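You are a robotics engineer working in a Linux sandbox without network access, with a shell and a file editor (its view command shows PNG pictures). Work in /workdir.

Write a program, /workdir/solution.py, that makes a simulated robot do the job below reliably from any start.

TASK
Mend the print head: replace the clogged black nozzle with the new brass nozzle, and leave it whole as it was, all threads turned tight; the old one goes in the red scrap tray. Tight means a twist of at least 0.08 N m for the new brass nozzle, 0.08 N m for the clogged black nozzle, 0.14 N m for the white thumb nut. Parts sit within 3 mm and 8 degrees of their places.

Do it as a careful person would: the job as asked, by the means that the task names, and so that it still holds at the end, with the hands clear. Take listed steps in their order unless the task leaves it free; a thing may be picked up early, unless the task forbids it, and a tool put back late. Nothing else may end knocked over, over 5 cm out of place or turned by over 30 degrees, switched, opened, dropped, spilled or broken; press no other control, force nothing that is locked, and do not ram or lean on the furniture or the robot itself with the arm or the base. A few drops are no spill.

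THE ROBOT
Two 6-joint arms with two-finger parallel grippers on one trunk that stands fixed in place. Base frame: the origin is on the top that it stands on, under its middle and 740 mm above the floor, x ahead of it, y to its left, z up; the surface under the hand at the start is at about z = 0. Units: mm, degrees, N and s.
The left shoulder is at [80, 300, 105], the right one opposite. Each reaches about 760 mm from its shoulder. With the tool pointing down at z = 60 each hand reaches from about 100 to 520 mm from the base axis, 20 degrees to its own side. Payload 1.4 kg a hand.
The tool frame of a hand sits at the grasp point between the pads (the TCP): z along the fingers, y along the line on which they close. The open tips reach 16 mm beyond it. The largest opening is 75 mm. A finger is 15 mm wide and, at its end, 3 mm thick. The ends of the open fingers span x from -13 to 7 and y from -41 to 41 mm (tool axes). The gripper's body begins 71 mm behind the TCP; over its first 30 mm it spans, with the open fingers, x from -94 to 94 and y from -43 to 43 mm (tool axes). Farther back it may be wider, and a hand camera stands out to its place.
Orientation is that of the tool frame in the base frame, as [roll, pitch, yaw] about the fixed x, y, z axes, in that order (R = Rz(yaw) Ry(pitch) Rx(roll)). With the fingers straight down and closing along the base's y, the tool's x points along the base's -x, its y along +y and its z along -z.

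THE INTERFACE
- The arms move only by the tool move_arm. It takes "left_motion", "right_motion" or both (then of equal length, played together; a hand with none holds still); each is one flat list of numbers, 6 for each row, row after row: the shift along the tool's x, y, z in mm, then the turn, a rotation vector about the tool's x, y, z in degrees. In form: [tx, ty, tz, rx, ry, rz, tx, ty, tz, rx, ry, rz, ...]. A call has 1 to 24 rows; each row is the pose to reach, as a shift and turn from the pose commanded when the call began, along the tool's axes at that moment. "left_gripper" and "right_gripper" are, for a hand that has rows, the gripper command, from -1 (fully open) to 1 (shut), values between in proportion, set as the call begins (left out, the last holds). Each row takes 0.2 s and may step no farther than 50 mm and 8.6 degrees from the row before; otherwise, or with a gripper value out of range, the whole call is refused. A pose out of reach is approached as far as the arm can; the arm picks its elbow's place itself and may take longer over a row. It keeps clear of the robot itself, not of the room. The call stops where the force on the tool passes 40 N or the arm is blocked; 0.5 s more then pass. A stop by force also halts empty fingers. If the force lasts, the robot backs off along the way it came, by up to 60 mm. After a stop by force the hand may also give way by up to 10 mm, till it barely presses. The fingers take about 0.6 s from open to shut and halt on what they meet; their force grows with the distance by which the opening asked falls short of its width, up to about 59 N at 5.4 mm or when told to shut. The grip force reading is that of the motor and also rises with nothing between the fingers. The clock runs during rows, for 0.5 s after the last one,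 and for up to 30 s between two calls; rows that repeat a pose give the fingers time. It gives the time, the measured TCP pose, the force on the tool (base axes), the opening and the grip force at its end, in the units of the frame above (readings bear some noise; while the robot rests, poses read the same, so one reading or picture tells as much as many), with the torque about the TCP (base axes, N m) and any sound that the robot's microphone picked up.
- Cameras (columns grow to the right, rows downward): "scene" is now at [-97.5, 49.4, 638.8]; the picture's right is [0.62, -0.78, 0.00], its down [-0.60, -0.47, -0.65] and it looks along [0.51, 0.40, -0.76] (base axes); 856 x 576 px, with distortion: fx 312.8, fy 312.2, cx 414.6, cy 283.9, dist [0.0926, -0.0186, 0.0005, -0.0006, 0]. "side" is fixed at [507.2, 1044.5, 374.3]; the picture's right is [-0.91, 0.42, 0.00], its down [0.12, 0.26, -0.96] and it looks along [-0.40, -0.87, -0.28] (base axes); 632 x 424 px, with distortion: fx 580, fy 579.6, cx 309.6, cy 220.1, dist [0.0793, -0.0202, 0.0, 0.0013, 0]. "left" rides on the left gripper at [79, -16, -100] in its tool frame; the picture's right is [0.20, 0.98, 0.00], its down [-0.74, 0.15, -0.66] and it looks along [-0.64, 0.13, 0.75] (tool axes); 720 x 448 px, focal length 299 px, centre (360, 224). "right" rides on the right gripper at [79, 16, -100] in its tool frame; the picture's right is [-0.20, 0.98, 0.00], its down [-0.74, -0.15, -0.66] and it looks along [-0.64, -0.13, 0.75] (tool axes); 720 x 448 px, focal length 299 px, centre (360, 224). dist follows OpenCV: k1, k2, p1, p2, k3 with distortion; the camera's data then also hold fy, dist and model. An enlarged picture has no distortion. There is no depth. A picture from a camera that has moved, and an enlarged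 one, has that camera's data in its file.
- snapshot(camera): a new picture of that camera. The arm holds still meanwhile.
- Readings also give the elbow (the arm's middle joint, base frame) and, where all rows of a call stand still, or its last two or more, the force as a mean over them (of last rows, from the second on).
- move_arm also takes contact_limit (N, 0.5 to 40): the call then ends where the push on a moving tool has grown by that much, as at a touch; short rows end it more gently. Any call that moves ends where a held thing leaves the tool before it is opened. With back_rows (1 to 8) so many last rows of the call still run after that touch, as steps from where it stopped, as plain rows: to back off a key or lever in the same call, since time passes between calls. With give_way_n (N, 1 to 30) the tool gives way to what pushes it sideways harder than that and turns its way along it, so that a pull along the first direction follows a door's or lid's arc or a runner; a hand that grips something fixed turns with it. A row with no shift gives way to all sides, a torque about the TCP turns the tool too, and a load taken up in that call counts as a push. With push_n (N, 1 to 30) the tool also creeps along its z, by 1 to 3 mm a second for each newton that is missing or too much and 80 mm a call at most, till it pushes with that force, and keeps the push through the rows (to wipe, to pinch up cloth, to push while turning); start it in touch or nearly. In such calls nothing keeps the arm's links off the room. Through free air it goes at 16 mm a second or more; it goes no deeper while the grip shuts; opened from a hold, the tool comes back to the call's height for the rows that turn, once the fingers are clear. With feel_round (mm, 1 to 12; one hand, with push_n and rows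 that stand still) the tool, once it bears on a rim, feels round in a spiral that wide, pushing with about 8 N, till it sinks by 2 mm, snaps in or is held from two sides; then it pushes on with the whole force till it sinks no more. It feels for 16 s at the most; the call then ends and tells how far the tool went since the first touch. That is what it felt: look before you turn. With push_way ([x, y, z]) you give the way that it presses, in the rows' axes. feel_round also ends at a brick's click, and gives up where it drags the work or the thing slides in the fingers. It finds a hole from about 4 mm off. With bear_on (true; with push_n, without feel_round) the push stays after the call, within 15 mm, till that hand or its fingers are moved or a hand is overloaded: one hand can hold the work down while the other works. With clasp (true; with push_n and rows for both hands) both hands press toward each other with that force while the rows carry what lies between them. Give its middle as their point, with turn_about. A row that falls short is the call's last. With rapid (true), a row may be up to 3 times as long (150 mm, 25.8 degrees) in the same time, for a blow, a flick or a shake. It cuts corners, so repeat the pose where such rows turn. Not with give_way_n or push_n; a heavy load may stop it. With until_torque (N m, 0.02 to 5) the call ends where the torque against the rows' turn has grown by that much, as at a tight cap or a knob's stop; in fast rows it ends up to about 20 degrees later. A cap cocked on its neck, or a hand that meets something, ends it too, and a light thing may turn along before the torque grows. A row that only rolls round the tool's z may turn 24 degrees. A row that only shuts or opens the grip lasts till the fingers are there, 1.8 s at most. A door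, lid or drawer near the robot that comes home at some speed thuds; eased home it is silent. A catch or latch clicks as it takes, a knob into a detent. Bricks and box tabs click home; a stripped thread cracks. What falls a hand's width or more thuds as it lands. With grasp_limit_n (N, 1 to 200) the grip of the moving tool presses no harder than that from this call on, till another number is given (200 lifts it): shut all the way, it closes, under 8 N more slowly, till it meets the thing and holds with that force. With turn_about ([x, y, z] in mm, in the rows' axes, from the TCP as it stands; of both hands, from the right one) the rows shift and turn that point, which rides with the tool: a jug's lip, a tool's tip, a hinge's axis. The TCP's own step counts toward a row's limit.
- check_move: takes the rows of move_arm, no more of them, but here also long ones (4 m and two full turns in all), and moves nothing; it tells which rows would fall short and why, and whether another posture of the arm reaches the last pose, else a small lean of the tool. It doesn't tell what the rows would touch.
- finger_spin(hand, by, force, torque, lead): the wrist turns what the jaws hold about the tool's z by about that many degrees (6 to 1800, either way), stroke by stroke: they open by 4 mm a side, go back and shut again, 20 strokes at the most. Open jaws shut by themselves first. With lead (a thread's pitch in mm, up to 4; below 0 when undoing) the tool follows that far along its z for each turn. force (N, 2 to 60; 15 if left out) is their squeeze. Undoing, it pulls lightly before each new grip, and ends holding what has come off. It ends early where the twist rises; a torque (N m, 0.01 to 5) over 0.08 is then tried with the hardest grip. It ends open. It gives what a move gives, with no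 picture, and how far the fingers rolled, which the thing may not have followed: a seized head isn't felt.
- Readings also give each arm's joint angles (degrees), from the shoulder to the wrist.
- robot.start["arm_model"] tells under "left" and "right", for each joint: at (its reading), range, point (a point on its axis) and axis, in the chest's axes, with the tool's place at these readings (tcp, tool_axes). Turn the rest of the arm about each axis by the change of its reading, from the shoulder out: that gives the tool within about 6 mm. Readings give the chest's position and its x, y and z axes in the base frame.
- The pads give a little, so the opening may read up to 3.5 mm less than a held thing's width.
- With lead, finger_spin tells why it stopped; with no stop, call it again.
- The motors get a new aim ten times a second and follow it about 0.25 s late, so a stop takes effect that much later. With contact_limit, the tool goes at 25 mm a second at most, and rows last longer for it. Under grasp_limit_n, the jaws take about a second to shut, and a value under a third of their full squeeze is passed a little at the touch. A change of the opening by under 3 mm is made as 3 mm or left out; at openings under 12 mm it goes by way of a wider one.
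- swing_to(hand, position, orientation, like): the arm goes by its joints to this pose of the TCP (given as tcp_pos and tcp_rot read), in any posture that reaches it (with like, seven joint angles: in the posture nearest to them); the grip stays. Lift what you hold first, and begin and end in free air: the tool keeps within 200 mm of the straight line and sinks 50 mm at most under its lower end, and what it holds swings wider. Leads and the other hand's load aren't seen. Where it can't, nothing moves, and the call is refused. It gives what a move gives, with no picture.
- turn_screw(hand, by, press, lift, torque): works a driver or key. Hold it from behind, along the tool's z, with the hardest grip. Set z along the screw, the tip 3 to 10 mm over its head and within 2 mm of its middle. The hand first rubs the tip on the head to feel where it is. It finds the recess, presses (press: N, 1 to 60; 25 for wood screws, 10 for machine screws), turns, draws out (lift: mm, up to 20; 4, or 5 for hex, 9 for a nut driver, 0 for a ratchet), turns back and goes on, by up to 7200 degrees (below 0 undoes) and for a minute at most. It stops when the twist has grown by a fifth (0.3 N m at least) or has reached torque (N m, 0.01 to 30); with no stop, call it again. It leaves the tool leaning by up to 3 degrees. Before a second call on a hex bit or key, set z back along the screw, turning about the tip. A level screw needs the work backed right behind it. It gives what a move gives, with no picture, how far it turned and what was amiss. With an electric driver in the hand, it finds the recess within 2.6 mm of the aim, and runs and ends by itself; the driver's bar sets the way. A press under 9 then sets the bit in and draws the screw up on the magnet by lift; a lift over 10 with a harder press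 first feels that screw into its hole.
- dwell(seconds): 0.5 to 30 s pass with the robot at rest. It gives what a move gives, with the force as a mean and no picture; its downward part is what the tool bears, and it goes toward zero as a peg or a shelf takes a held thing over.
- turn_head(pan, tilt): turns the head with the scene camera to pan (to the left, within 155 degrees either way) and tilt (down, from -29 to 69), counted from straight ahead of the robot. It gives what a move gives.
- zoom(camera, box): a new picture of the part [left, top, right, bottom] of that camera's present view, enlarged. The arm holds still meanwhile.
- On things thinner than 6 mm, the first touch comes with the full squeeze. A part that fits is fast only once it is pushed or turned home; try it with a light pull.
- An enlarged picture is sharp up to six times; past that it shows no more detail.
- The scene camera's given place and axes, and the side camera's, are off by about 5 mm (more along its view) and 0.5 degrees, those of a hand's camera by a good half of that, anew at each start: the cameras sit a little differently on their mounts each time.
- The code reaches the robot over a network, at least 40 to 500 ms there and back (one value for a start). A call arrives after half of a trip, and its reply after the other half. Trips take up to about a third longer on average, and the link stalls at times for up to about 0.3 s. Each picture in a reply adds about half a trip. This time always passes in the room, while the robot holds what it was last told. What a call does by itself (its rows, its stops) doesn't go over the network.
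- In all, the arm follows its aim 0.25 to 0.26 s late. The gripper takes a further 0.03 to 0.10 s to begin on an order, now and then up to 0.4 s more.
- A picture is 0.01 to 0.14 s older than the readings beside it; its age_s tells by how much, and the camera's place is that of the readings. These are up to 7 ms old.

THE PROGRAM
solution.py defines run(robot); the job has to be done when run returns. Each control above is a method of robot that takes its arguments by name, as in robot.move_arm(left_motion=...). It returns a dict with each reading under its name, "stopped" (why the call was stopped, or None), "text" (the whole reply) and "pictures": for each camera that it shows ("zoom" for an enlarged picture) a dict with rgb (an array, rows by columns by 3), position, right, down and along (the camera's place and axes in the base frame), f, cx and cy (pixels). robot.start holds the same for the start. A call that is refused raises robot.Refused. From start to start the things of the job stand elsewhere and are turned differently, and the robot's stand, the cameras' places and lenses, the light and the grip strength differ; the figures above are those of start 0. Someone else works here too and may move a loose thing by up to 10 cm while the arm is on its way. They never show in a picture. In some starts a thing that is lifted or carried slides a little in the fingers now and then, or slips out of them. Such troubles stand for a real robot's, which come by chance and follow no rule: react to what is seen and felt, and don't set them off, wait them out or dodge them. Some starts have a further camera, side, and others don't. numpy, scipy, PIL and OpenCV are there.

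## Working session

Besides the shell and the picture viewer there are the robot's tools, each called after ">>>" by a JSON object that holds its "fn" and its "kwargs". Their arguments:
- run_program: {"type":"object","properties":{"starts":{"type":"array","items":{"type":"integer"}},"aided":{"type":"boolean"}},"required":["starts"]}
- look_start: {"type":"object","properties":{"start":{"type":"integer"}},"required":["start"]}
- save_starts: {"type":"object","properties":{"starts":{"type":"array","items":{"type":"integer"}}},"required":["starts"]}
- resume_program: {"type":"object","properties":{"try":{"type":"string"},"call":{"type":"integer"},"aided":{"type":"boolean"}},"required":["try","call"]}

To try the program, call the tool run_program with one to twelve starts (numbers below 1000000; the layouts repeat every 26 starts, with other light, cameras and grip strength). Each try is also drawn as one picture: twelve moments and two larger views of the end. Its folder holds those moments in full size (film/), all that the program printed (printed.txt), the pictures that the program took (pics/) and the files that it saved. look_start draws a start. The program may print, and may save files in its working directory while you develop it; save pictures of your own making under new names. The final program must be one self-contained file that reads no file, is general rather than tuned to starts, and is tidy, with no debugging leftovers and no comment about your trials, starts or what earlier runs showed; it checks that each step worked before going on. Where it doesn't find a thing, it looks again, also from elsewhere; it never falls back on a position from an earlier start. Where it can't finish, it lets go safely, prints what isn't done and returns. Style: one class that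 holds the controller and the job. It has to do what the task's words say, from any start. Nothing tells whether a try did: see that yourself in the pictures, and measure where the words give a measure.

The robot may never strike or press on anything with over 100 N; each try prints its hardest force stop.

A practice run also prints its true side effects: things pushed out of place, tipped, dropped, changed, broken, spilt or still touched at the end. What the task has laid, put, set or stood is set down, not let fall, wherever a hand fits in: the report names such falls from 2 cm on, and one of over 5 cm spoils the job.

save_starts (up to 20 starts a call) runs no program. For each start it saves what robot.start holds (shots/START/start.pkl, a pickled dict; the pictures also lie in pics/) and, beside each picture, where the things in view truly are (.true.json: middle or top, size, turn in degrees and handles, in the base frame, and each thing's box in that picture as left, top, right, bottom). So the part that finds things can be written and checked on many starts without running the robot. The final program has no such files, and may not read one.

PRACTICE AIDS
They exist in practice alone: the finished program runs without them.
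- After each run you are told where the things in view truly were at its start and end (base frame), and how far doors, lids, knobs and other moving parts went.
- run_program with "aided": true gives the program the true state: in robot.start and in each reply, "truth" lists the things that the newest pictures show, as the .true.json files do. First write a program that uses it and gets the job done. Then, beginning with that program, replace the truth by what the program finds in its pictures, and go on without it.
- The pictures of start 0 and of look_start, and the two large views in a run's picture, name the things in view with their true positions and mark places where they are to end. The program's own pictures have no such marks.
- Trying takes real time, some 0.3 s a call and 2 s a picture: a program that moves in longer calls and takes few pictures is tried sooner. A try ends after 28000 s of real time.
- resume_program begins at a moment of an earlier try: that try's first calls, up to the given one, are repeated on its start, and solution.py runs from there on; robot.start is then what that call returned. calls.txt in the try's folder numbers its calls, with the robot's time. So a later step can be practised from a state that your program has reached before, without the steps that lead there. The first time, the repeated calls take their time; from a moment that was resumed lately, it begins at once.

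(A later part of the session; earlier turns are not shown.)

```bash
cd /workdir && for r in 034_start105 034_start106 034_start108 034_start124 034_start128 035_start107 035_start114 035_start118 033_start9 033_start19; do echo "== $r"; dev/lg $r | awk '/>> install heater/{c=1} />> install fan/{c=0} c' | grep -E "grasp_limit|left the tool|see_held|contact_limit.: 13|!!|snap" | sed 's/stopped in row/ST/; s/(left hand)//; s/(right hand)//; s/the force on the tool changed.*//; s/; the commanded.*//; s/{.grasp_limit_n.: 30.0, //; s/pic [0-9]* see_held score//; s/z \[[^]]*\] //' | cut -c1-120 | head -${N:-14}; done
```

```text
== 034_start105
#342 593s/666 1r 'gripper': 0.36} -> p [19.6 102.5 26.2] j6 -78 F [-2.6 0.4 -0.9] Tz 0.0 w 24.0 4.9 ST 1 : the held thin
  0.35 n 561 moved [0.6 0 -1.2 0.5 -0.8 0 ] rel [19 103.1 -33.3 -0.7 -0.6]
  0.51 n 532 moved [0.3 0.2 -2.1 0.3 0.9 0 ] rel [0.4 1.2 47 -0.1 1.9]
  0.50 n 537 moved [0.6 0.3 -1.8 0 0.7 0 ] rel [0.3 -1.2 40.2 -0.8 -0.6]
  0.51 n 537 moved [0.6 0.3 -1.8 0.3 0.5 0 ] rel [-0.2 -0.7 38.3 -0.1 -0.5]
  0.50 n 534 moved [0.6 0.3 -1.8 0.3 0.6 0 ] rel [0.4 0 39 0.4 0 ]
#354 618s/705 24r {'contact_limit': 13} -> p [1.7 -0.3 114.6] j6 35 F [-0.8 2.2 1.8] Tz 0.03 w 27.2 20.0 ST 17 : 
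  0.76 n 610 moved [0.9 -0.3 -0.8 0.2 2.8 0 ] rel [2.1 -0.8 21.5 0.5 2.5]
#356 620s/709 15r {'contact_limit': 13} -> p [1.7 -0.2 114.6] j6 35 F [-5.6 0.7 0.2] Tz 0.0 w 27.2 20.4 ST 5 : 
  0.77 n 609 moved [0.9 -0.3 -0.8 0.2 3.2 0 ] rel [2.2 -0.7 21.4 0.3 2.9]
  0.75 n 616 moved [1.1 -0.3 -0.5 -0.1 2.9 0 ] rel [1.3 -1.3 41.8 -0.8 -0.2]
  0.77 n 615 moved [1.1 -0.3 -0.5 -0.1 3 0 ] rel [0.2 -0.4 38.1 -0.1 -0.2]
#363 633s/726 24r {'contact_limit': 13} -> p [-0.8 0.9 112.1] j6 34 F [-1.1 0.3 -2.2] Tz -0.02 w 27.2 20.4 ST 17 : 
  0.77 n 610 moved [0.9 -0.3 -0.8 0.2 3.2 0 ] rel [-0.6 1.1 18.8 0.4 0.3]
== 034_start106
#339 688s/716 1r 'gripper': 0.36} -> p [-13.9 98.9 26.2] j6 -41 F [-5.2 1 0.7] Tz -0.04 w 18.8 24.9
!! install Mishap('the fingers did not shut on the heater sock')
#353 714s/736 1r 'gripper': 0.36} -> p [-16.1 98.7 25.2] j6 85 F [5.4 2.2 1.9] Tz -0.01 w 24.5 4.1
  0.37 n 554 moved [-0.8 -0.1 -0.4 -0.2 2.7 0 ] rel [-15 100 -31.3 1.3 2.6]
  0.47 n 458 moved [-1.6 -0.2 -1.2 -1 0.3 0 ] rel [-0.7 1.5 46.8 -1.7 -1.5]
  0.45 n 468 moved [-1.6 -0.2 -1.4 -0.8 0.4 0 ] rel [-1.3 -2.9 38 -1 0.3]
  0.47 n 467 moved [-1.6 -0.2 -1.2 -1 0.4 0 ] rel [-0.7 -0.8 39.2 0.1 0.2]
  0.50 n 532 moved [-1.4 -0.2 -0.8 -0.8 0.5 0 ] rel [-0.9 1.8 39.7 0.5 0.2]
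  0.49 n 493 moved [-1.6 -0.2 -1.3 -0.7 0.4 0 ] rel [-1.1 0 37.2 0.1 0.3]
  0.47 n 471 moved [-1.6 -0.2 -1.2 -0.8 0.5 0 ] rel [-0.4 0 39.1 -0.1 0.4]
#368 744s/780 24r {'contact_limit': 13} -> p [-0.1 -0.9 112.8] j6 94 F [-4.5 0.6 -0.5] Tz 0.0 w 27.0 33.9 ST 18 : 
  0.73 n 648 moved [-1 0.5 0 -0.1 2.7 0 ] rel [0.9 -0.6 21.6 1.2 2 ]
#370 748s/785 15r {'contact_limit': 13} -> p [0 -0.6 102.5] j6 94 F [-4.3 -0.7 -2.8] Tz 0.04 w 27.0 34.0 ST 11 : 
  0.75 n 602 moved [-1.3 0.5 0 0 4.7 0 ] rel [0.9 -0.4 11.5 2 3.9]
== 034_start108
#421 838s/926 1r 'gripper': 0.36} -> p [64.1 101.4 26 ] j6 91 F [-3.8 4.1 0 ] Tz -0.03 w 24.3 6.3
  0.38 n 548 moved [0.7 0.1 -1.2 -0.8 1.3 0 ] rel [63 104.2 -35 -1.7 -0.5]
  0.49 n 541 moved [0 -0.2 -1.1 0.4 0.3 0 ] rel [-1.8 -0.2 48.7 1.2 -0.5]
  0.50 n 538 moved [0.4 -0.2 -1.4 0 -0.1 0 ] rel [-2.6 2.8 38.8 0.4 0.2]
  0.51 n 540 moved [0 -0.3 -1 0.3 0.1 0 ] rel [1 0.4 39.5 0.6 0.6]
  0.50 n 538 moved [0.3 -0.2 -1.2 0.5 0 0 ] rel [-0.5 -0.2 37.1 0.1 0 ]
  0.52 n 537 moved [0.1 -0.2 -1.2 0.5 0 0 ] rel [-0.3 0.5 39.7 0.1 -0.1]
  0.51 n 540 moved [0 -0.3 -1 0.3 0.1 0 ] rel [0.1 -0.5 39.1 -0.2 0 ]
#437 872s/971 24r {'contact_limit': 13} -> p [-0.4 -0.3 97.3] j6 -18 F [-0.9 0.2 1.8] Tz 0.02 w 27.3 21.7
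#438 873s/972 3r {'contact_limit': 13} -> p [-0.4 -0.3 93.7] j6 -18 F [-1.6 0.8 2.2] Tz 0.0 w 27.3 21.9
  0.69 n 571 moved [-0.7 0.1 1.1 -0.7 -1.3 0 ] rel [0.2 -0.1 1.6 -1.2 -1.5]
#455 897s/993 2r -> p [-3.1 -0.7 107 ] j6 -18 F [1.6 -3.2 18.7] Tz 0.0 w 14.1 0.2 heard: snap
== 034_start124
#352 608s/651 1r 'gripper': 0.36} -> p [45.5 99.2 27.4] j6 83 F [-0.9 0.3 2.6] Tz -0.01 w 24.0 4.3 ST 1 : the held thing
  0.37 n 543 moved [-0.9 -0.3 -0.4 0 1.2 0 ] rel [45.5 99.5 -33.6 0.8 1.1]
  0.51 n 534 moved [-1.6 -0.1 -1.2 -0.5 -1 0 ] rel [1.5 0.2 47.9 -3.7 1 ]
  0.49 n 532 moved [-1.3 -0.2 -1 0.1 0.5 0 ] rel [-3.7 -2.1 37.6 -0.9 2.1]
  0.50 n 533 moved [-1.7 0 -1.3 -0.2 -0.9 0 ] rel [1.1 -2.2 38.5 0.7 0.9]
  0.50 n 533 moved [-1.2 -0.3 -0.9 -0.1 0.5 0 ] rel [0.7 -0.2 38.6 2.2 0.3]
#364 634s/690 24r {'contact_limit': 13} -> p [-0.9 -0.2 98.9] j6 -40 F [-0.2 0.1 2.6] Tz -0.03 w 27.6 22.7
#365 635s/691 3r {'contact_limit': 13} -> p [-1.2 0.4 95.5] j6 -40 F [-0.6 0.6 2.5] Tz -0.02 w 27.6 23.2
  0.78 n 597 moved [0 0 1 -0.2 1.2 0 ] rel [0.2 0 3.1 -3.7 -0.9]
#379 651s/708 5r -> p [-2.3 0.6 107.6] j6 -40 F [3.7 -1.4 13.9] Tz -0.02 w 14.4 0.1 heard: snap
== 034_start128
#338 665s/702 1r 'gripper': 0.36} -> p [-79.4 97.9 25.3] j6 49 F [5.9 -0.6 1.9] Tz 0.02 w 24.9 4.0
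  0.40 n 554 moved [1.1 -0.1 -1.3 -1.9 1.5 0 ] rel [-76.3 95.8 -31.7 -2.6 0.9]
  0.50 n 525 moved [1.9 -0.2 -2.6 -1.6 1.9 0 ] rel [-0.3 1.1 48.4 1.2 0 ]
  0.38 n 457 moved [1.1 -0.1 -0.8 -0.4 0.5 0 ] rel [3 3.4 41.4 -0.1 -1.3]
  0.49 n 526 moved [1.8 -0.2 -2.5 -1.9 2 0 ] rel [0.2 -0.5 37.5 0.9 2.6]
  0.51 n 540 moved [1.7 -0.2 -2.3 -1.8 2 0 ] rel [-0.2 -0.1 37.2 0.2 0.2]
  0.52 n 538 moved [0.8 -0.2 -1.9 -1.1 -1.7 0 ] rel [0.5 0.6 39.4 -4 -2.2]
  0.46 n 537 moved [0.7 -0.3 -1.8 -1.2 -1.1 0 ] rel [-1.8 -0.3 39.8 -0.6 -0.1]
  0.44 n 459 moved [1.1 -0.2 -1.2 -2 1.6 0 ] rel [-0.7 0.1 39.1 3.2 2.2]
#356 704s/758 24r {'contact_limit': 13} -> p [0.8 0.9 98.2] j6 -81 F [-0.2 -0.3 2.6] Tz 0.0 w 27.2 19.3
#357 706s/760 3r {'contact_limit': 13} -> p [0.5 0.8 93.9] j6 -81 F [-0.4 0.2 3 ] Tz 0.03 w 27.2 19.9
  0.73 n 511 moved [1.1 0.4 -1.9 0.2 -0.7 0 ] rel [-1.2 -1.3 1.4 1.3 -1.8]
#373 728s/785 2r -> p [1.6 2.8 106 ] j6 -81 F [2.2 -2.8 17.2] Tz 0.05 w 14.1 0.0 heard: snap
== 035_start107
#293 568s/567 1r 'gripper': 0.36} -> p [100.5 119.5 25.9] j6 -81 F [-0.1 -0.9 1.9] Tz -0.02 w 23.8 6.7
#294 569s/568 8r -> p [100.5 120.7 27 ] j6 -81 F [-0.7 0.7 -3.3] Tz 0.03 w 23.8 6.9 ST 1 : the held thing left the tool
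!! install Mishap('the heater sock slipped out of the fingers')
#312 602s/594 1r 'gripper': 0.36} -> p [98.8 120.4 24.8] j6 82 F [-0.4 -0.4 0.4] Tz -0.03 w 24.1 6.3 ST 1 : the held thi
  0.36 n 547 moved [0.6 -0.2 -0.3 0.4 -2.1 0 ] rel [98.3 121.3 -32.3 3.3 0.2]
  0.43 n 438 moved [1.3 -0.2 -0.2 -0.8 1.6 0 ] rel [-0.9 1.5 48.2 -3.5 1.9]
  0.42 n 446 moved [1.2 -0.1 -0.2 0.2 1.7 0 ] rel [-1.3 -1.4 39.6 0.6 1.3]
  0.43 n 458 moved [1.2 -0.1 -1.5 -0.9 -1.2 0 ] rel [-2.3 -0.2 37.3 2.1 -2.4]
  0.41 n 447 moved [1.1 -0.1 -0.1 -0.3 1.8 0 ] rel [0.5 0.1 41.2 -1.5 2.7]
  0.44 n 447 moved [1.1 -0.1 0 -0.1 1.7 0 ] rel [-0.3 -1.1 38.1 0 0.4]
  0.41 n 449 moved [1 -0.1 0 0.1 2.2 0 ] rel [0.5 1.3 39.6 -0.3 0.4]
  0.41 n 446 moved [1 -0.2 0.1 -0.2 1.9 0 ] rel [0.5 -0.5 39.4 -0.1 -0.5]
#329 635s/641 24r {'contact_limit': 13} -> p [0.9 -4.2 112.6] j6 6 F [-1 3.2 -0.6] Tz -0.03 w 27.2 32.7 ST 16 : 
  0.70 n 634 moved [0.8 0.2 0.5 0.2 -3.8 0 ] rel [0.6 -3.3 22.1 4.4 -4.2]
== 035_start114
#301 562s/584 1r 'gripper': 0.36} -> p [17.5 159.6 25.6] j6 -54 F [2.6 -4.7 1.3] Tz 0.06 w 23.6 5.1
  0.32 n 542 moved [0.6 0.1 -0.8 -0.5 0.7 0 ] rel [17.9 161.1 -33.6 -0.8 0.6]
  0.40 n 477 moved [1.2 -0.2 -2.1 -1.5 1.5 0 ] rel [0.9 0.9 47.2 -1.8 -0.5]
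  0.41 n 466 moved [0.9 -0.2 -2.1 -0.5 -0.3 0 ] rel [-0.9 -0.9 38.7 2.3 -0.5]
  0.37 n 454 moved [0.2 0 -0.3 0.1 0.8 0 ] rel [-2.5 -0.7 41.4 0.6 2.3]
  0.40 n 471 moved [0.6 -0.2 -1.8 0 -0.2 0 ] rel [0.6 1.1 37.6 0.9 -0.8]
  0.42 n 471 moved [0.8 -0.2 -2 0 -0.5 0 ] rel [0.7 -0.4 38.8 -0.1 -0.2]
  0.40 n 481 moved [1.2 0 -2.3 -0.7 1.5 0 ] rel [-0.3 1.2 38.6 -2 0.6]
  0.39 n 485 moved [1.2 -0.2 -2.2 -0.9 1.2 0 ] rel [3 -0.8 38 -1 -0.7]
#318 595s/625 24r {'contact_limit': 13} -> p [2 -2.3 115 ] j6 3 F [-1.8 1.4 1.7] Tz 0.0 w 27.0 25.5 ST 16 : 
  0.71 n 630 moved [0.4 0.5 -1 -0.3 0.7 0 ] rel [1.5 -1.8 22.4 0.2 -0.7]
#320 598s/629 16r {'contact_limit': 13} -> p [2.5 -2.4 115.1] j6 3 F [-1.3 2.2 0.8] Tz 0.01 w 27.0 25.9 ST 4 : 
  0.71 n 630 moved [0.4 0.5 -1 -0.3 0.8 0 ] rel [1.5 -1.8 22.4 0.2 -0.5]
  0.72 n 557 moved [0.2 0.5 -0.8 0 0.9 0 ] rel [0.2 -2 41.5 -0.7 1 ]
== 035_start118
#307 529s/529 1r 'gripper': 0.36} -> p [-3.9 100.9 25 ] j6 63 F [-4.7 -0.4 1.5] Tz -0.04 w 24.7 3.7
  0.39 n 572 moved [1.1 0 -0.6 -1.2 0.9 0 ] rel [-3.5 102.4 -31.8 1.1 2.2]
  0.55 n 564 moved [0.8 -0.4 -1 -0.3 -0.8 0 ] rel [0.7 0.6 47 2.6 0.1]
  0.52 n 562 moved [0.9 -0.4 -0.9 -0.4 -0.6 0 ] rel [2.8 -2 40.3 -1.4 0.2]
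  0.55 n 564 moved [0.8 -0.4 -0.9 -0.3 -0.6 0 ] rel [0 0 38.6 -0.3 0.1]
#316 548s/555 24r {'contact_limit': 13} -> p [0.4 -0.8 112.5] j6 -8 F [-6.4 0.4 -1.5] Tz 0.03 w 27.0 27.7 ST 17 : 
  0.71 n 618 moved [0.5 0 0.3 0.2 -5.4 0 ] rel [1.8 -2.4 21.7 5 -1.7]
#318 550s/559 15r {'contact_limit': 13} -> p [0.8 -1.5 112.3] j6 -8 F [-2 -0.4 0.6] Tz 0.02 w 27.0 28.0 ST 5 : 
  0.71 n 621 moved [0.5 0 0.3 0.3 -5.5 0 ] rel [1.8 -2.6 21.7 5.3 -1.7]
  0.73 n 624 moved [-0.2 0 1.2 0.2 -5.2 0 ] rel [1.9 -2.2 41.3 -0.7 -0.1]
  0.73 n 663 moved [0.1 0 0.8 0.3 -5.2 0 ] rel [0.2 0.4 38.9 -0.1 -0.1]
#325 564s/577 24r {'contact_limit': 13} -> p [-1.4 2.2 94.1] j6 -8 F [0.9 0.8 2.2] Tz -0.07 w 27.0 27.1
#326 565s/578 3r {'contact_limit': 13} -> p [-1.6 2.1 90.2] j6 -8 F [-0.6 0.6 3.1] Tz -0.07 w 27.0 28.1
  0.75 n 566 moved [-0.3 0 1.1 0 -4.5 0 ] rel [-0.3 0.4 0.1 -0.9 0.2]
== 033_start9
#520 847s/855 1r 'gripper': 0.36} -> p [-100.3 -37.8 25.6] j6 26 F [2.1 -0.2 1.4] Tz 0.01 w 24.6 4.0
  0.36 n 552 moved [1.2 0 -1.1 -1.1 1.2 0 ] rel [-103.3 -36.3 -33.2 -1.1 -2.1]
  0.47 n 466 moved [1.4 -0.1 -2.1 -1.5 0.3 0 ] rel [0.7 -1.9 45.8 0.1 -0.8]
  0.45 n 468 moved [1.6 0.1 -2.6 0.3 0.1 0 ] rel [-1.3 -2.2 38.9 1 2.1]
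  0.47 n 469 moved [1.6 -0.1 -2.3 -0.9 0 0 ] rel [-3.4 -0.3 39.2 0 0.1]
  0.48 n 472 moved [1.3 -0.2 -2 -1.3 0.3 0 ] rel [-0.2 1 39 -0.3 -0.3]
  0.48 n 471 moved [1.3 -0.2 -2.1 -1.2 0.2 0 ] rel [1.4 -0.9 38.7 -0.2 -0.1]
  0.48 n 471 moved [1.3 -0.2 -2 -1.3 0.3 0 ] rel [0.2 0.2 39.7 -0.2 -0.3]
#535 876s/894 24r {'contact_limit': 13} -> p [0.9 -3.3 114.7] j6 -1 F [-0.9 4.1 0.6] Tz 0.01 w 27.1 16.9 ST 17 : 
  0.70 n 622 moved [0.4 0.2 -0.1 0.1 -2.5 0 ] rel [0.2 -2.8 22.5 3.1 -1.2]
#537 878s/898 16r {'contact_limit': 13} -> p [0.1 -3.8 114.6] j6 -1 F [-1.3 0.6 0.4] Tz -0.01 w 27.1 17.3 ST 4 : 
  0.70 n 618 moved [0.4 0.2 0 0.1 -2.9 0 ] rel [0.2 -2.9 22.5 3.2 -1.5]
  0.70 n 539 moved [0 0.2 0.5 0.2 -2.6 0 ] rel [-2.7 -2.2 41.5 0 1.2]
  0.70 n 541 moved [0 0.2 0.5 0.4 -2.7 0 ] rel [-0.3 -0.2 37.9 0.2 0.2]
== 033_start19
!! install Mishap('the heater sock is no longer where it was')
#521 888s/897 1r 'gripper': 0.36} -> p [130.1 -32.8 25.3] j6 44 F [3 1 2.8] Tz -0.04 w 24.7 5.1
  0.43 n 553 moved [2.3 0 -1 1.3 1.2 0 ] rel [131.8 -29.7 -33 0.1 1.7]
  0.47 n 468 moved [2 0.3 -1.3 1.2 0.3 0 ] rel [-0.1 -0.3 46.7 0.8 -0.6]
  0.41 n 481 moved [1.6 0 0.1 0.4 0.6 0 ] rel [-0.8 -4 41.1 -1.6 0.1]
  0.42 n 565 moved [1.3 0.2 -1.1 0.8 -2.7 0 ] rel [1.5 0.4 38.4 2.3 -3.1]
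  0.45 n 474 moved [1.8 0 -0.2 0.8 1.2 0 ] rel [0.8 0.5 39.1 -3.1 2.7]
  0.42 n 462 moved [1 0.1 0.9 -0.3 -0.3 0 ] rel [0.5 -2.3 39.6 0 -1.5]
  0.41 n 473 moved [1.7 0 -0.1 0.4 1.4 0 ] rel [-0.2 1.9 39.2 -0.4 1.7]
  0.46 n 491 moved [2 0.3 -1.4 1.1 0.3 0 ] rel [-2.6 0.1 37 1.7 0.5]
#538 920s/945 24r {'contact_limit': 13} -> p [-1.9 -1.4 113.6] j6 -1 F [-2.8 -0.5 -1.5] Tz -0.05 w 27.4 22.0 ST 14 : 
  0.74 n 625 moved [1.6 -0.3 -0.2 -0.7 -1.8 0 ] rel [-1.6 -1.1 21.9 2.1 -2.7]
#540 924s/953 15r {'contact_limit': 13} -> p [-0.6 0.4 102.2] j6 -1 F [-3.4 -2.3 -2.9] Tz 0.0 w 27.4 21.4 ST 12 : 
  0.75 n 624 moved [1.6 -0.4 -0.3 -0.7 -1.8 0 ] rel [-0.1 0.6 10.3 1.9 -3 ]
```

```bash
cd /workdir && dev/lg 034_start124 | grep -B7 -A3 "did not shut" | cut -c1-160; for r in 034_start105 034_start106 034_start108 034_start124 034_start128 035_start107 035_start114 035_start118 033_start9 033_start19 035_start115; do echo "== $r"; for part in "new nozzle" "thumb nut" "fan duct"; do dev/lg $r | awk -v p="$part" '$0 ~ ">> put_on "p{c=1} />> (tighten|install|recover)/{c=0} c' | grep -A2 -E "contact_limit.: 13|gripper" | grep -E "see_held|see_fitted" | sed -E 's/.*rel \[([^ ]+) ([^ ]+) ([^ ]+) .*/(\1 \2 \3)/; s/.*see_fitted.* ([0-9.]+) ?\]/=\1/' | tr '\n' ' '; echo -n " | "; done; echo; done
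```

```text
>> stroke new nozzle 1.83 -1.83 30.0
#305 530s/581 1r {'gripper': 0.17} -> p [-1.4 3.6 96.9] z [-0.3 0.6] j6 -104 F [0.1 0.2 1.6] Tz 0.07 w 31.2 0.1
#306 534s/583 14r {'rapid': True} -> p [2 -0.7 97.6] z [0.3 -0.1] j6 105 F [3.1 1.9 2.3] Tz -0.03 w 31.2 0.0
 pic 138 see_head score 0.71 n 734 surprise [0.3 -0.9 -0.2 -0.1 0 -0.4]
 pic 139 see_fitted score 0.66 n 921 at [-0.1 0 84.4]
#308 536s/585 1r -> p [1.8 -0.2 95.9] z [0 -0] j6 106 F [-0.9 1.5 2.3] Tz 0.08 w 31.2 0.0
#309 537s/586 1r {'grasp_limit_n': 30.0, 'gripper': 1.0} -> p [2.5 0.3 94.6] z [-0.2 0.2] j6 106 F [3.9 -0.1 0.1] Tz -0.09 w 19.8 27.4
!! install Mishap('the fingers did not shut on the new nozzle')
>> recover new nozzle
#310 539s/587 1r {'gripper': 0.26} -> p [2.4 0.4 94.6] z [-0.1 0.2] j6 106 F [0.6 0.9 0.7] Tz 0.01 w 27.8 0.1
#311 540s/588 6r -> p [3.1 1 119.3] z [-0.1 0.5] j6 106 F [-4.1 -0.7 -2.9] Tz 0.02 w 27.8 0.2
== 034_start105
(0.3 1.4 6.4)  | (0.1 -0.3 6.6)  | (0.2 0.6 0.2)  | 
== 034_start106
(0 0.2 4.7)  | (-0.1 1 7.3) (0 1 7.6) (-0.1 1.1 7.5) (-0.1 1.2 7.2)  | (-1.1 -0.1 0.2)  | 
== 034_start108
(0.7 -0.8 2.7)  | (0.2 0.1 5.1)  | (0.1 0.1 -0.5)  | 
== 034_start124
(0 1.2 1.9)  | (0.9 -0.7 4.1)  | (-0.6 -0.3 0.1)  | 
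== 034_start128
(0.4 -0.1 3.6)  | (0.1 -0.3 5.4)  | (-0.8 0 -0.7)  | 
== 035_start107
(1.4 0.4 3.2)  | (-0.3 0.6 5.1)  | (0.3 -0.4 -0.2)  | 
== 035_start114
(1.7 0.8 4.2)  | (0.1 -0.2 7.3) (0 -0.3 7.6) (0 -0.4 7.7) (0 -0.4 7.7) (-0.1 -0.4 7.8) (0 -0.4 7.7) (0 -0.2 7.3) (0.4 0.2 6.2)  | (-0.6 -0.1 0.7)  | 
== 035_start118
(0.1 0.7 4.6)  | (-0.2 0.1 5.7)  | (0.8 0.8 5.3) (0.8 0.8 5.3) (0.5 0.3 0.3)  | 
== 033_start9
(1.5 0.3 3.9)  | (0.1 0.5 6.2)  | (-0.3 -0.6 -0.3)  | 
== 033_start19
(1.1 0.3 3.9)  | (0 0.5 5.3)  | (0.1 -0.4 -0.2)  | 
== 035_start115
(0.9 -0.6 4.2)  |  |  | 
```

```bash
cd /workdir && for r in 034_start105 034_start106 034_start108 034_start124 034_start128 035_start107 035_start114 035_start118 033_start9 033_start19; do echo -n "$r: "; for part in "new nozzle" "thumb nut"; do dev/lg $r | awk -v p="$part" '$0 ~ ">> tighten "p{c=1} />> (install|recover|withdraw)/{c=0} c' | grep -E "see_fitted" | sed -E 's/.*see_fitted.* ([0-9.]+) ?\]/\1/' | head -14| tr '\n' ' '; echo -n " | "; done; echo; done; dev/lg 034_start106 | awk '/>> tighten thumb/{c=1} c' | grep -E "rapid" | sed -E 's/.*j6 ([^ ]+) .*Tz ([^ ]+) w ([^ ]+) .*/\1:\2/' | tr '\n' ' '
```

```text
034_start105: 87.6 87.5 87.5 87.1 87.4 86.5 85.9 85.3 84.6 84 84.5  | 113.8 113.7 113.7 113.1 112.8 112.3 111.6 111 110.3 109.8 109.2 108.6 108.1 107.5  | 
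034_start106: 87.1 86.8 86.9 86.9 87 86.4 85.8 85.1 84.6 84.1 84.4  | 113.5 113.3 113.2 112.8 112.8 112.2 111.6 111.2 110.5 109.9 109.5 108.7 108.1 107.4  | 
034_start108: 87.5 87.3 87.3 87.2 87 87.1 86.3 85.5 84.8 84.6 84.9 84.5  | 112.5 112.4 112.3 112.1 112.1 111.6 110.9 110.4 110 109.1 108.6 108 107.2 106.7  | 
034_start124: 87.1 86.9 87 86.9 86.8 87 86.8 86.8 86.3 85.9 84.9 84.4 84.8 84.8  | 112.1 111.8 111.8 111.7 111.8 111.2 110.4 109.9 109.3 108.7 108.1 107.4 106.8 106.2  | 
034_start128: 87.2 86.8 87 87 86.9 87 86.3 85.8 85.2 84.6 84.5 84.7  | 112.4 112.6 112.4 112.6 112.5 112.5 112.4 111.8 111.2 110.6 110 109.4 108.8 108.1  | 
035_start107: 87.3 87.3 87.2 87.3 87 87 86.2 85.7 84.9 84.5 85 84.6  | 112.9 112.7 112.9 112.9 113 112.8 112.9 112.6 112.5 112 111.3 110.7 110 109.3  | 
035_start114: 87.3 87.4 87.3 87.1 86.2 85.1 84.8 84.5 84.9 85.7  | 113.6 113.8 113.4 113.5 113.6 113.3 113 112.5 111.8 111 110.3 109.6 109 108.5  | 
035_start118: 87.3 87.4 87.3 87.4 87.1 87.1 87.2 86.6 85.9 85.3 84.5 84.2 84.8  | 113.2 113.1 112.5 112.4 111.7 111.1 110.4 109.7 109.1 108.4 107.9 107.2 106.5 106.3  | 
033_start9: 87.2 87.2 87.1 87.2 86.5 85.4 85 84.6 84.5 84.7 84.7 85 84.5 84.3  | 112.4 111.9 112.2 111.8 112 111.9 111.8 111.5 111.3 110.6 109.8 109.2 108.6 108  | 
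033_start19: 87.4 87.5 87.5 86.9 87.1 86.4 85.6 85.1 84.5 85.7 85.9 86.2 85.9 84.4  | 113.4 113.2 113.1 112.6 112.7 111.8 111.2 110.7 109.9 109.2 108.4 107.9 107.4 106.8  | 
-102:0.07 101:-0.05 -102:0.08 103:-0.04 -102:0.07 103:-0.03 -101:0.07 103:-0.05 -101:0.06 103:-0.05 -101:0.08 105:-0.06 -101:0.04 103:-0.06 -101:0.06 103:-0.03 -101:0.11 105:-0.07 -101:0.07 103:-0.06 -100:0.28 -66:-0.03 -102:0.3 
```

```bash
cd /workdir && cat dev/feas.py; cat dev/truth.py
```

```text
from lib import *
import truth as TR
def make(n):
    class R: start=TR.start(n);Refused=KeyError
    s=Dev(R);s.choose_hand(TR.head_true(n));s.cheat(n);return s
def desc(s,name,c):
    if not c: return 'NONE'
    T=s.where(name)@c[0];return 'w%g/%g tilt%d lean%d'%(c[1],c[2],-np.arcsin(T[2,0])/DEG,np.arcsin(T[2,1])/DEG)
if __name__=='__main__':
  os.chdir('/tmp')
  for n in map(int,sys.argv[1:]):
    s=make(n);o=[n];t=time.time()
    for name in ("thumb nut", "fan duct", "heater sock", "old nozzle"):
        if PARTS[name].tight:
            try: o.append((np.array(s.roll_range(name))/DEG).round())
            except Mishap: o.append('NOROLL')
        else: o.append(desc(s,name,s.choose_grip(name,s.grips(name))))
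        del s.fitted[name]
    name='new nozzle';c=s.choose_grip(name,s.fitting_grips(name));o+=['| direct',desc(s,name,c)]
    if not c: o+=['| any',desc(s,name,s.choose_grip(name,s.grips(name)))]
    print(*o,'%.0fs'%(time.time()-t))
import json,glob,pickle,numpy as np
def truth(n):
    T={}
    for f in sorted(glob.glob('/workdir/shots/%d/pics/*.true.json'%n)):
        for t in json.load(open(f))['things']: T.setdefault(t['name'],t)
    return T
def start(n): return pickle.load(open('/workdir/shots/%d/start.pkl'%n,'rb'))
def head_true(n):
    from lib import upright,DEG,level
    o=truth(n)['fan duct'];return upright(np.r_[o['centre'][:2],0]-17*level(o['yaw']*DEG),o['yaw']*DEG)
```

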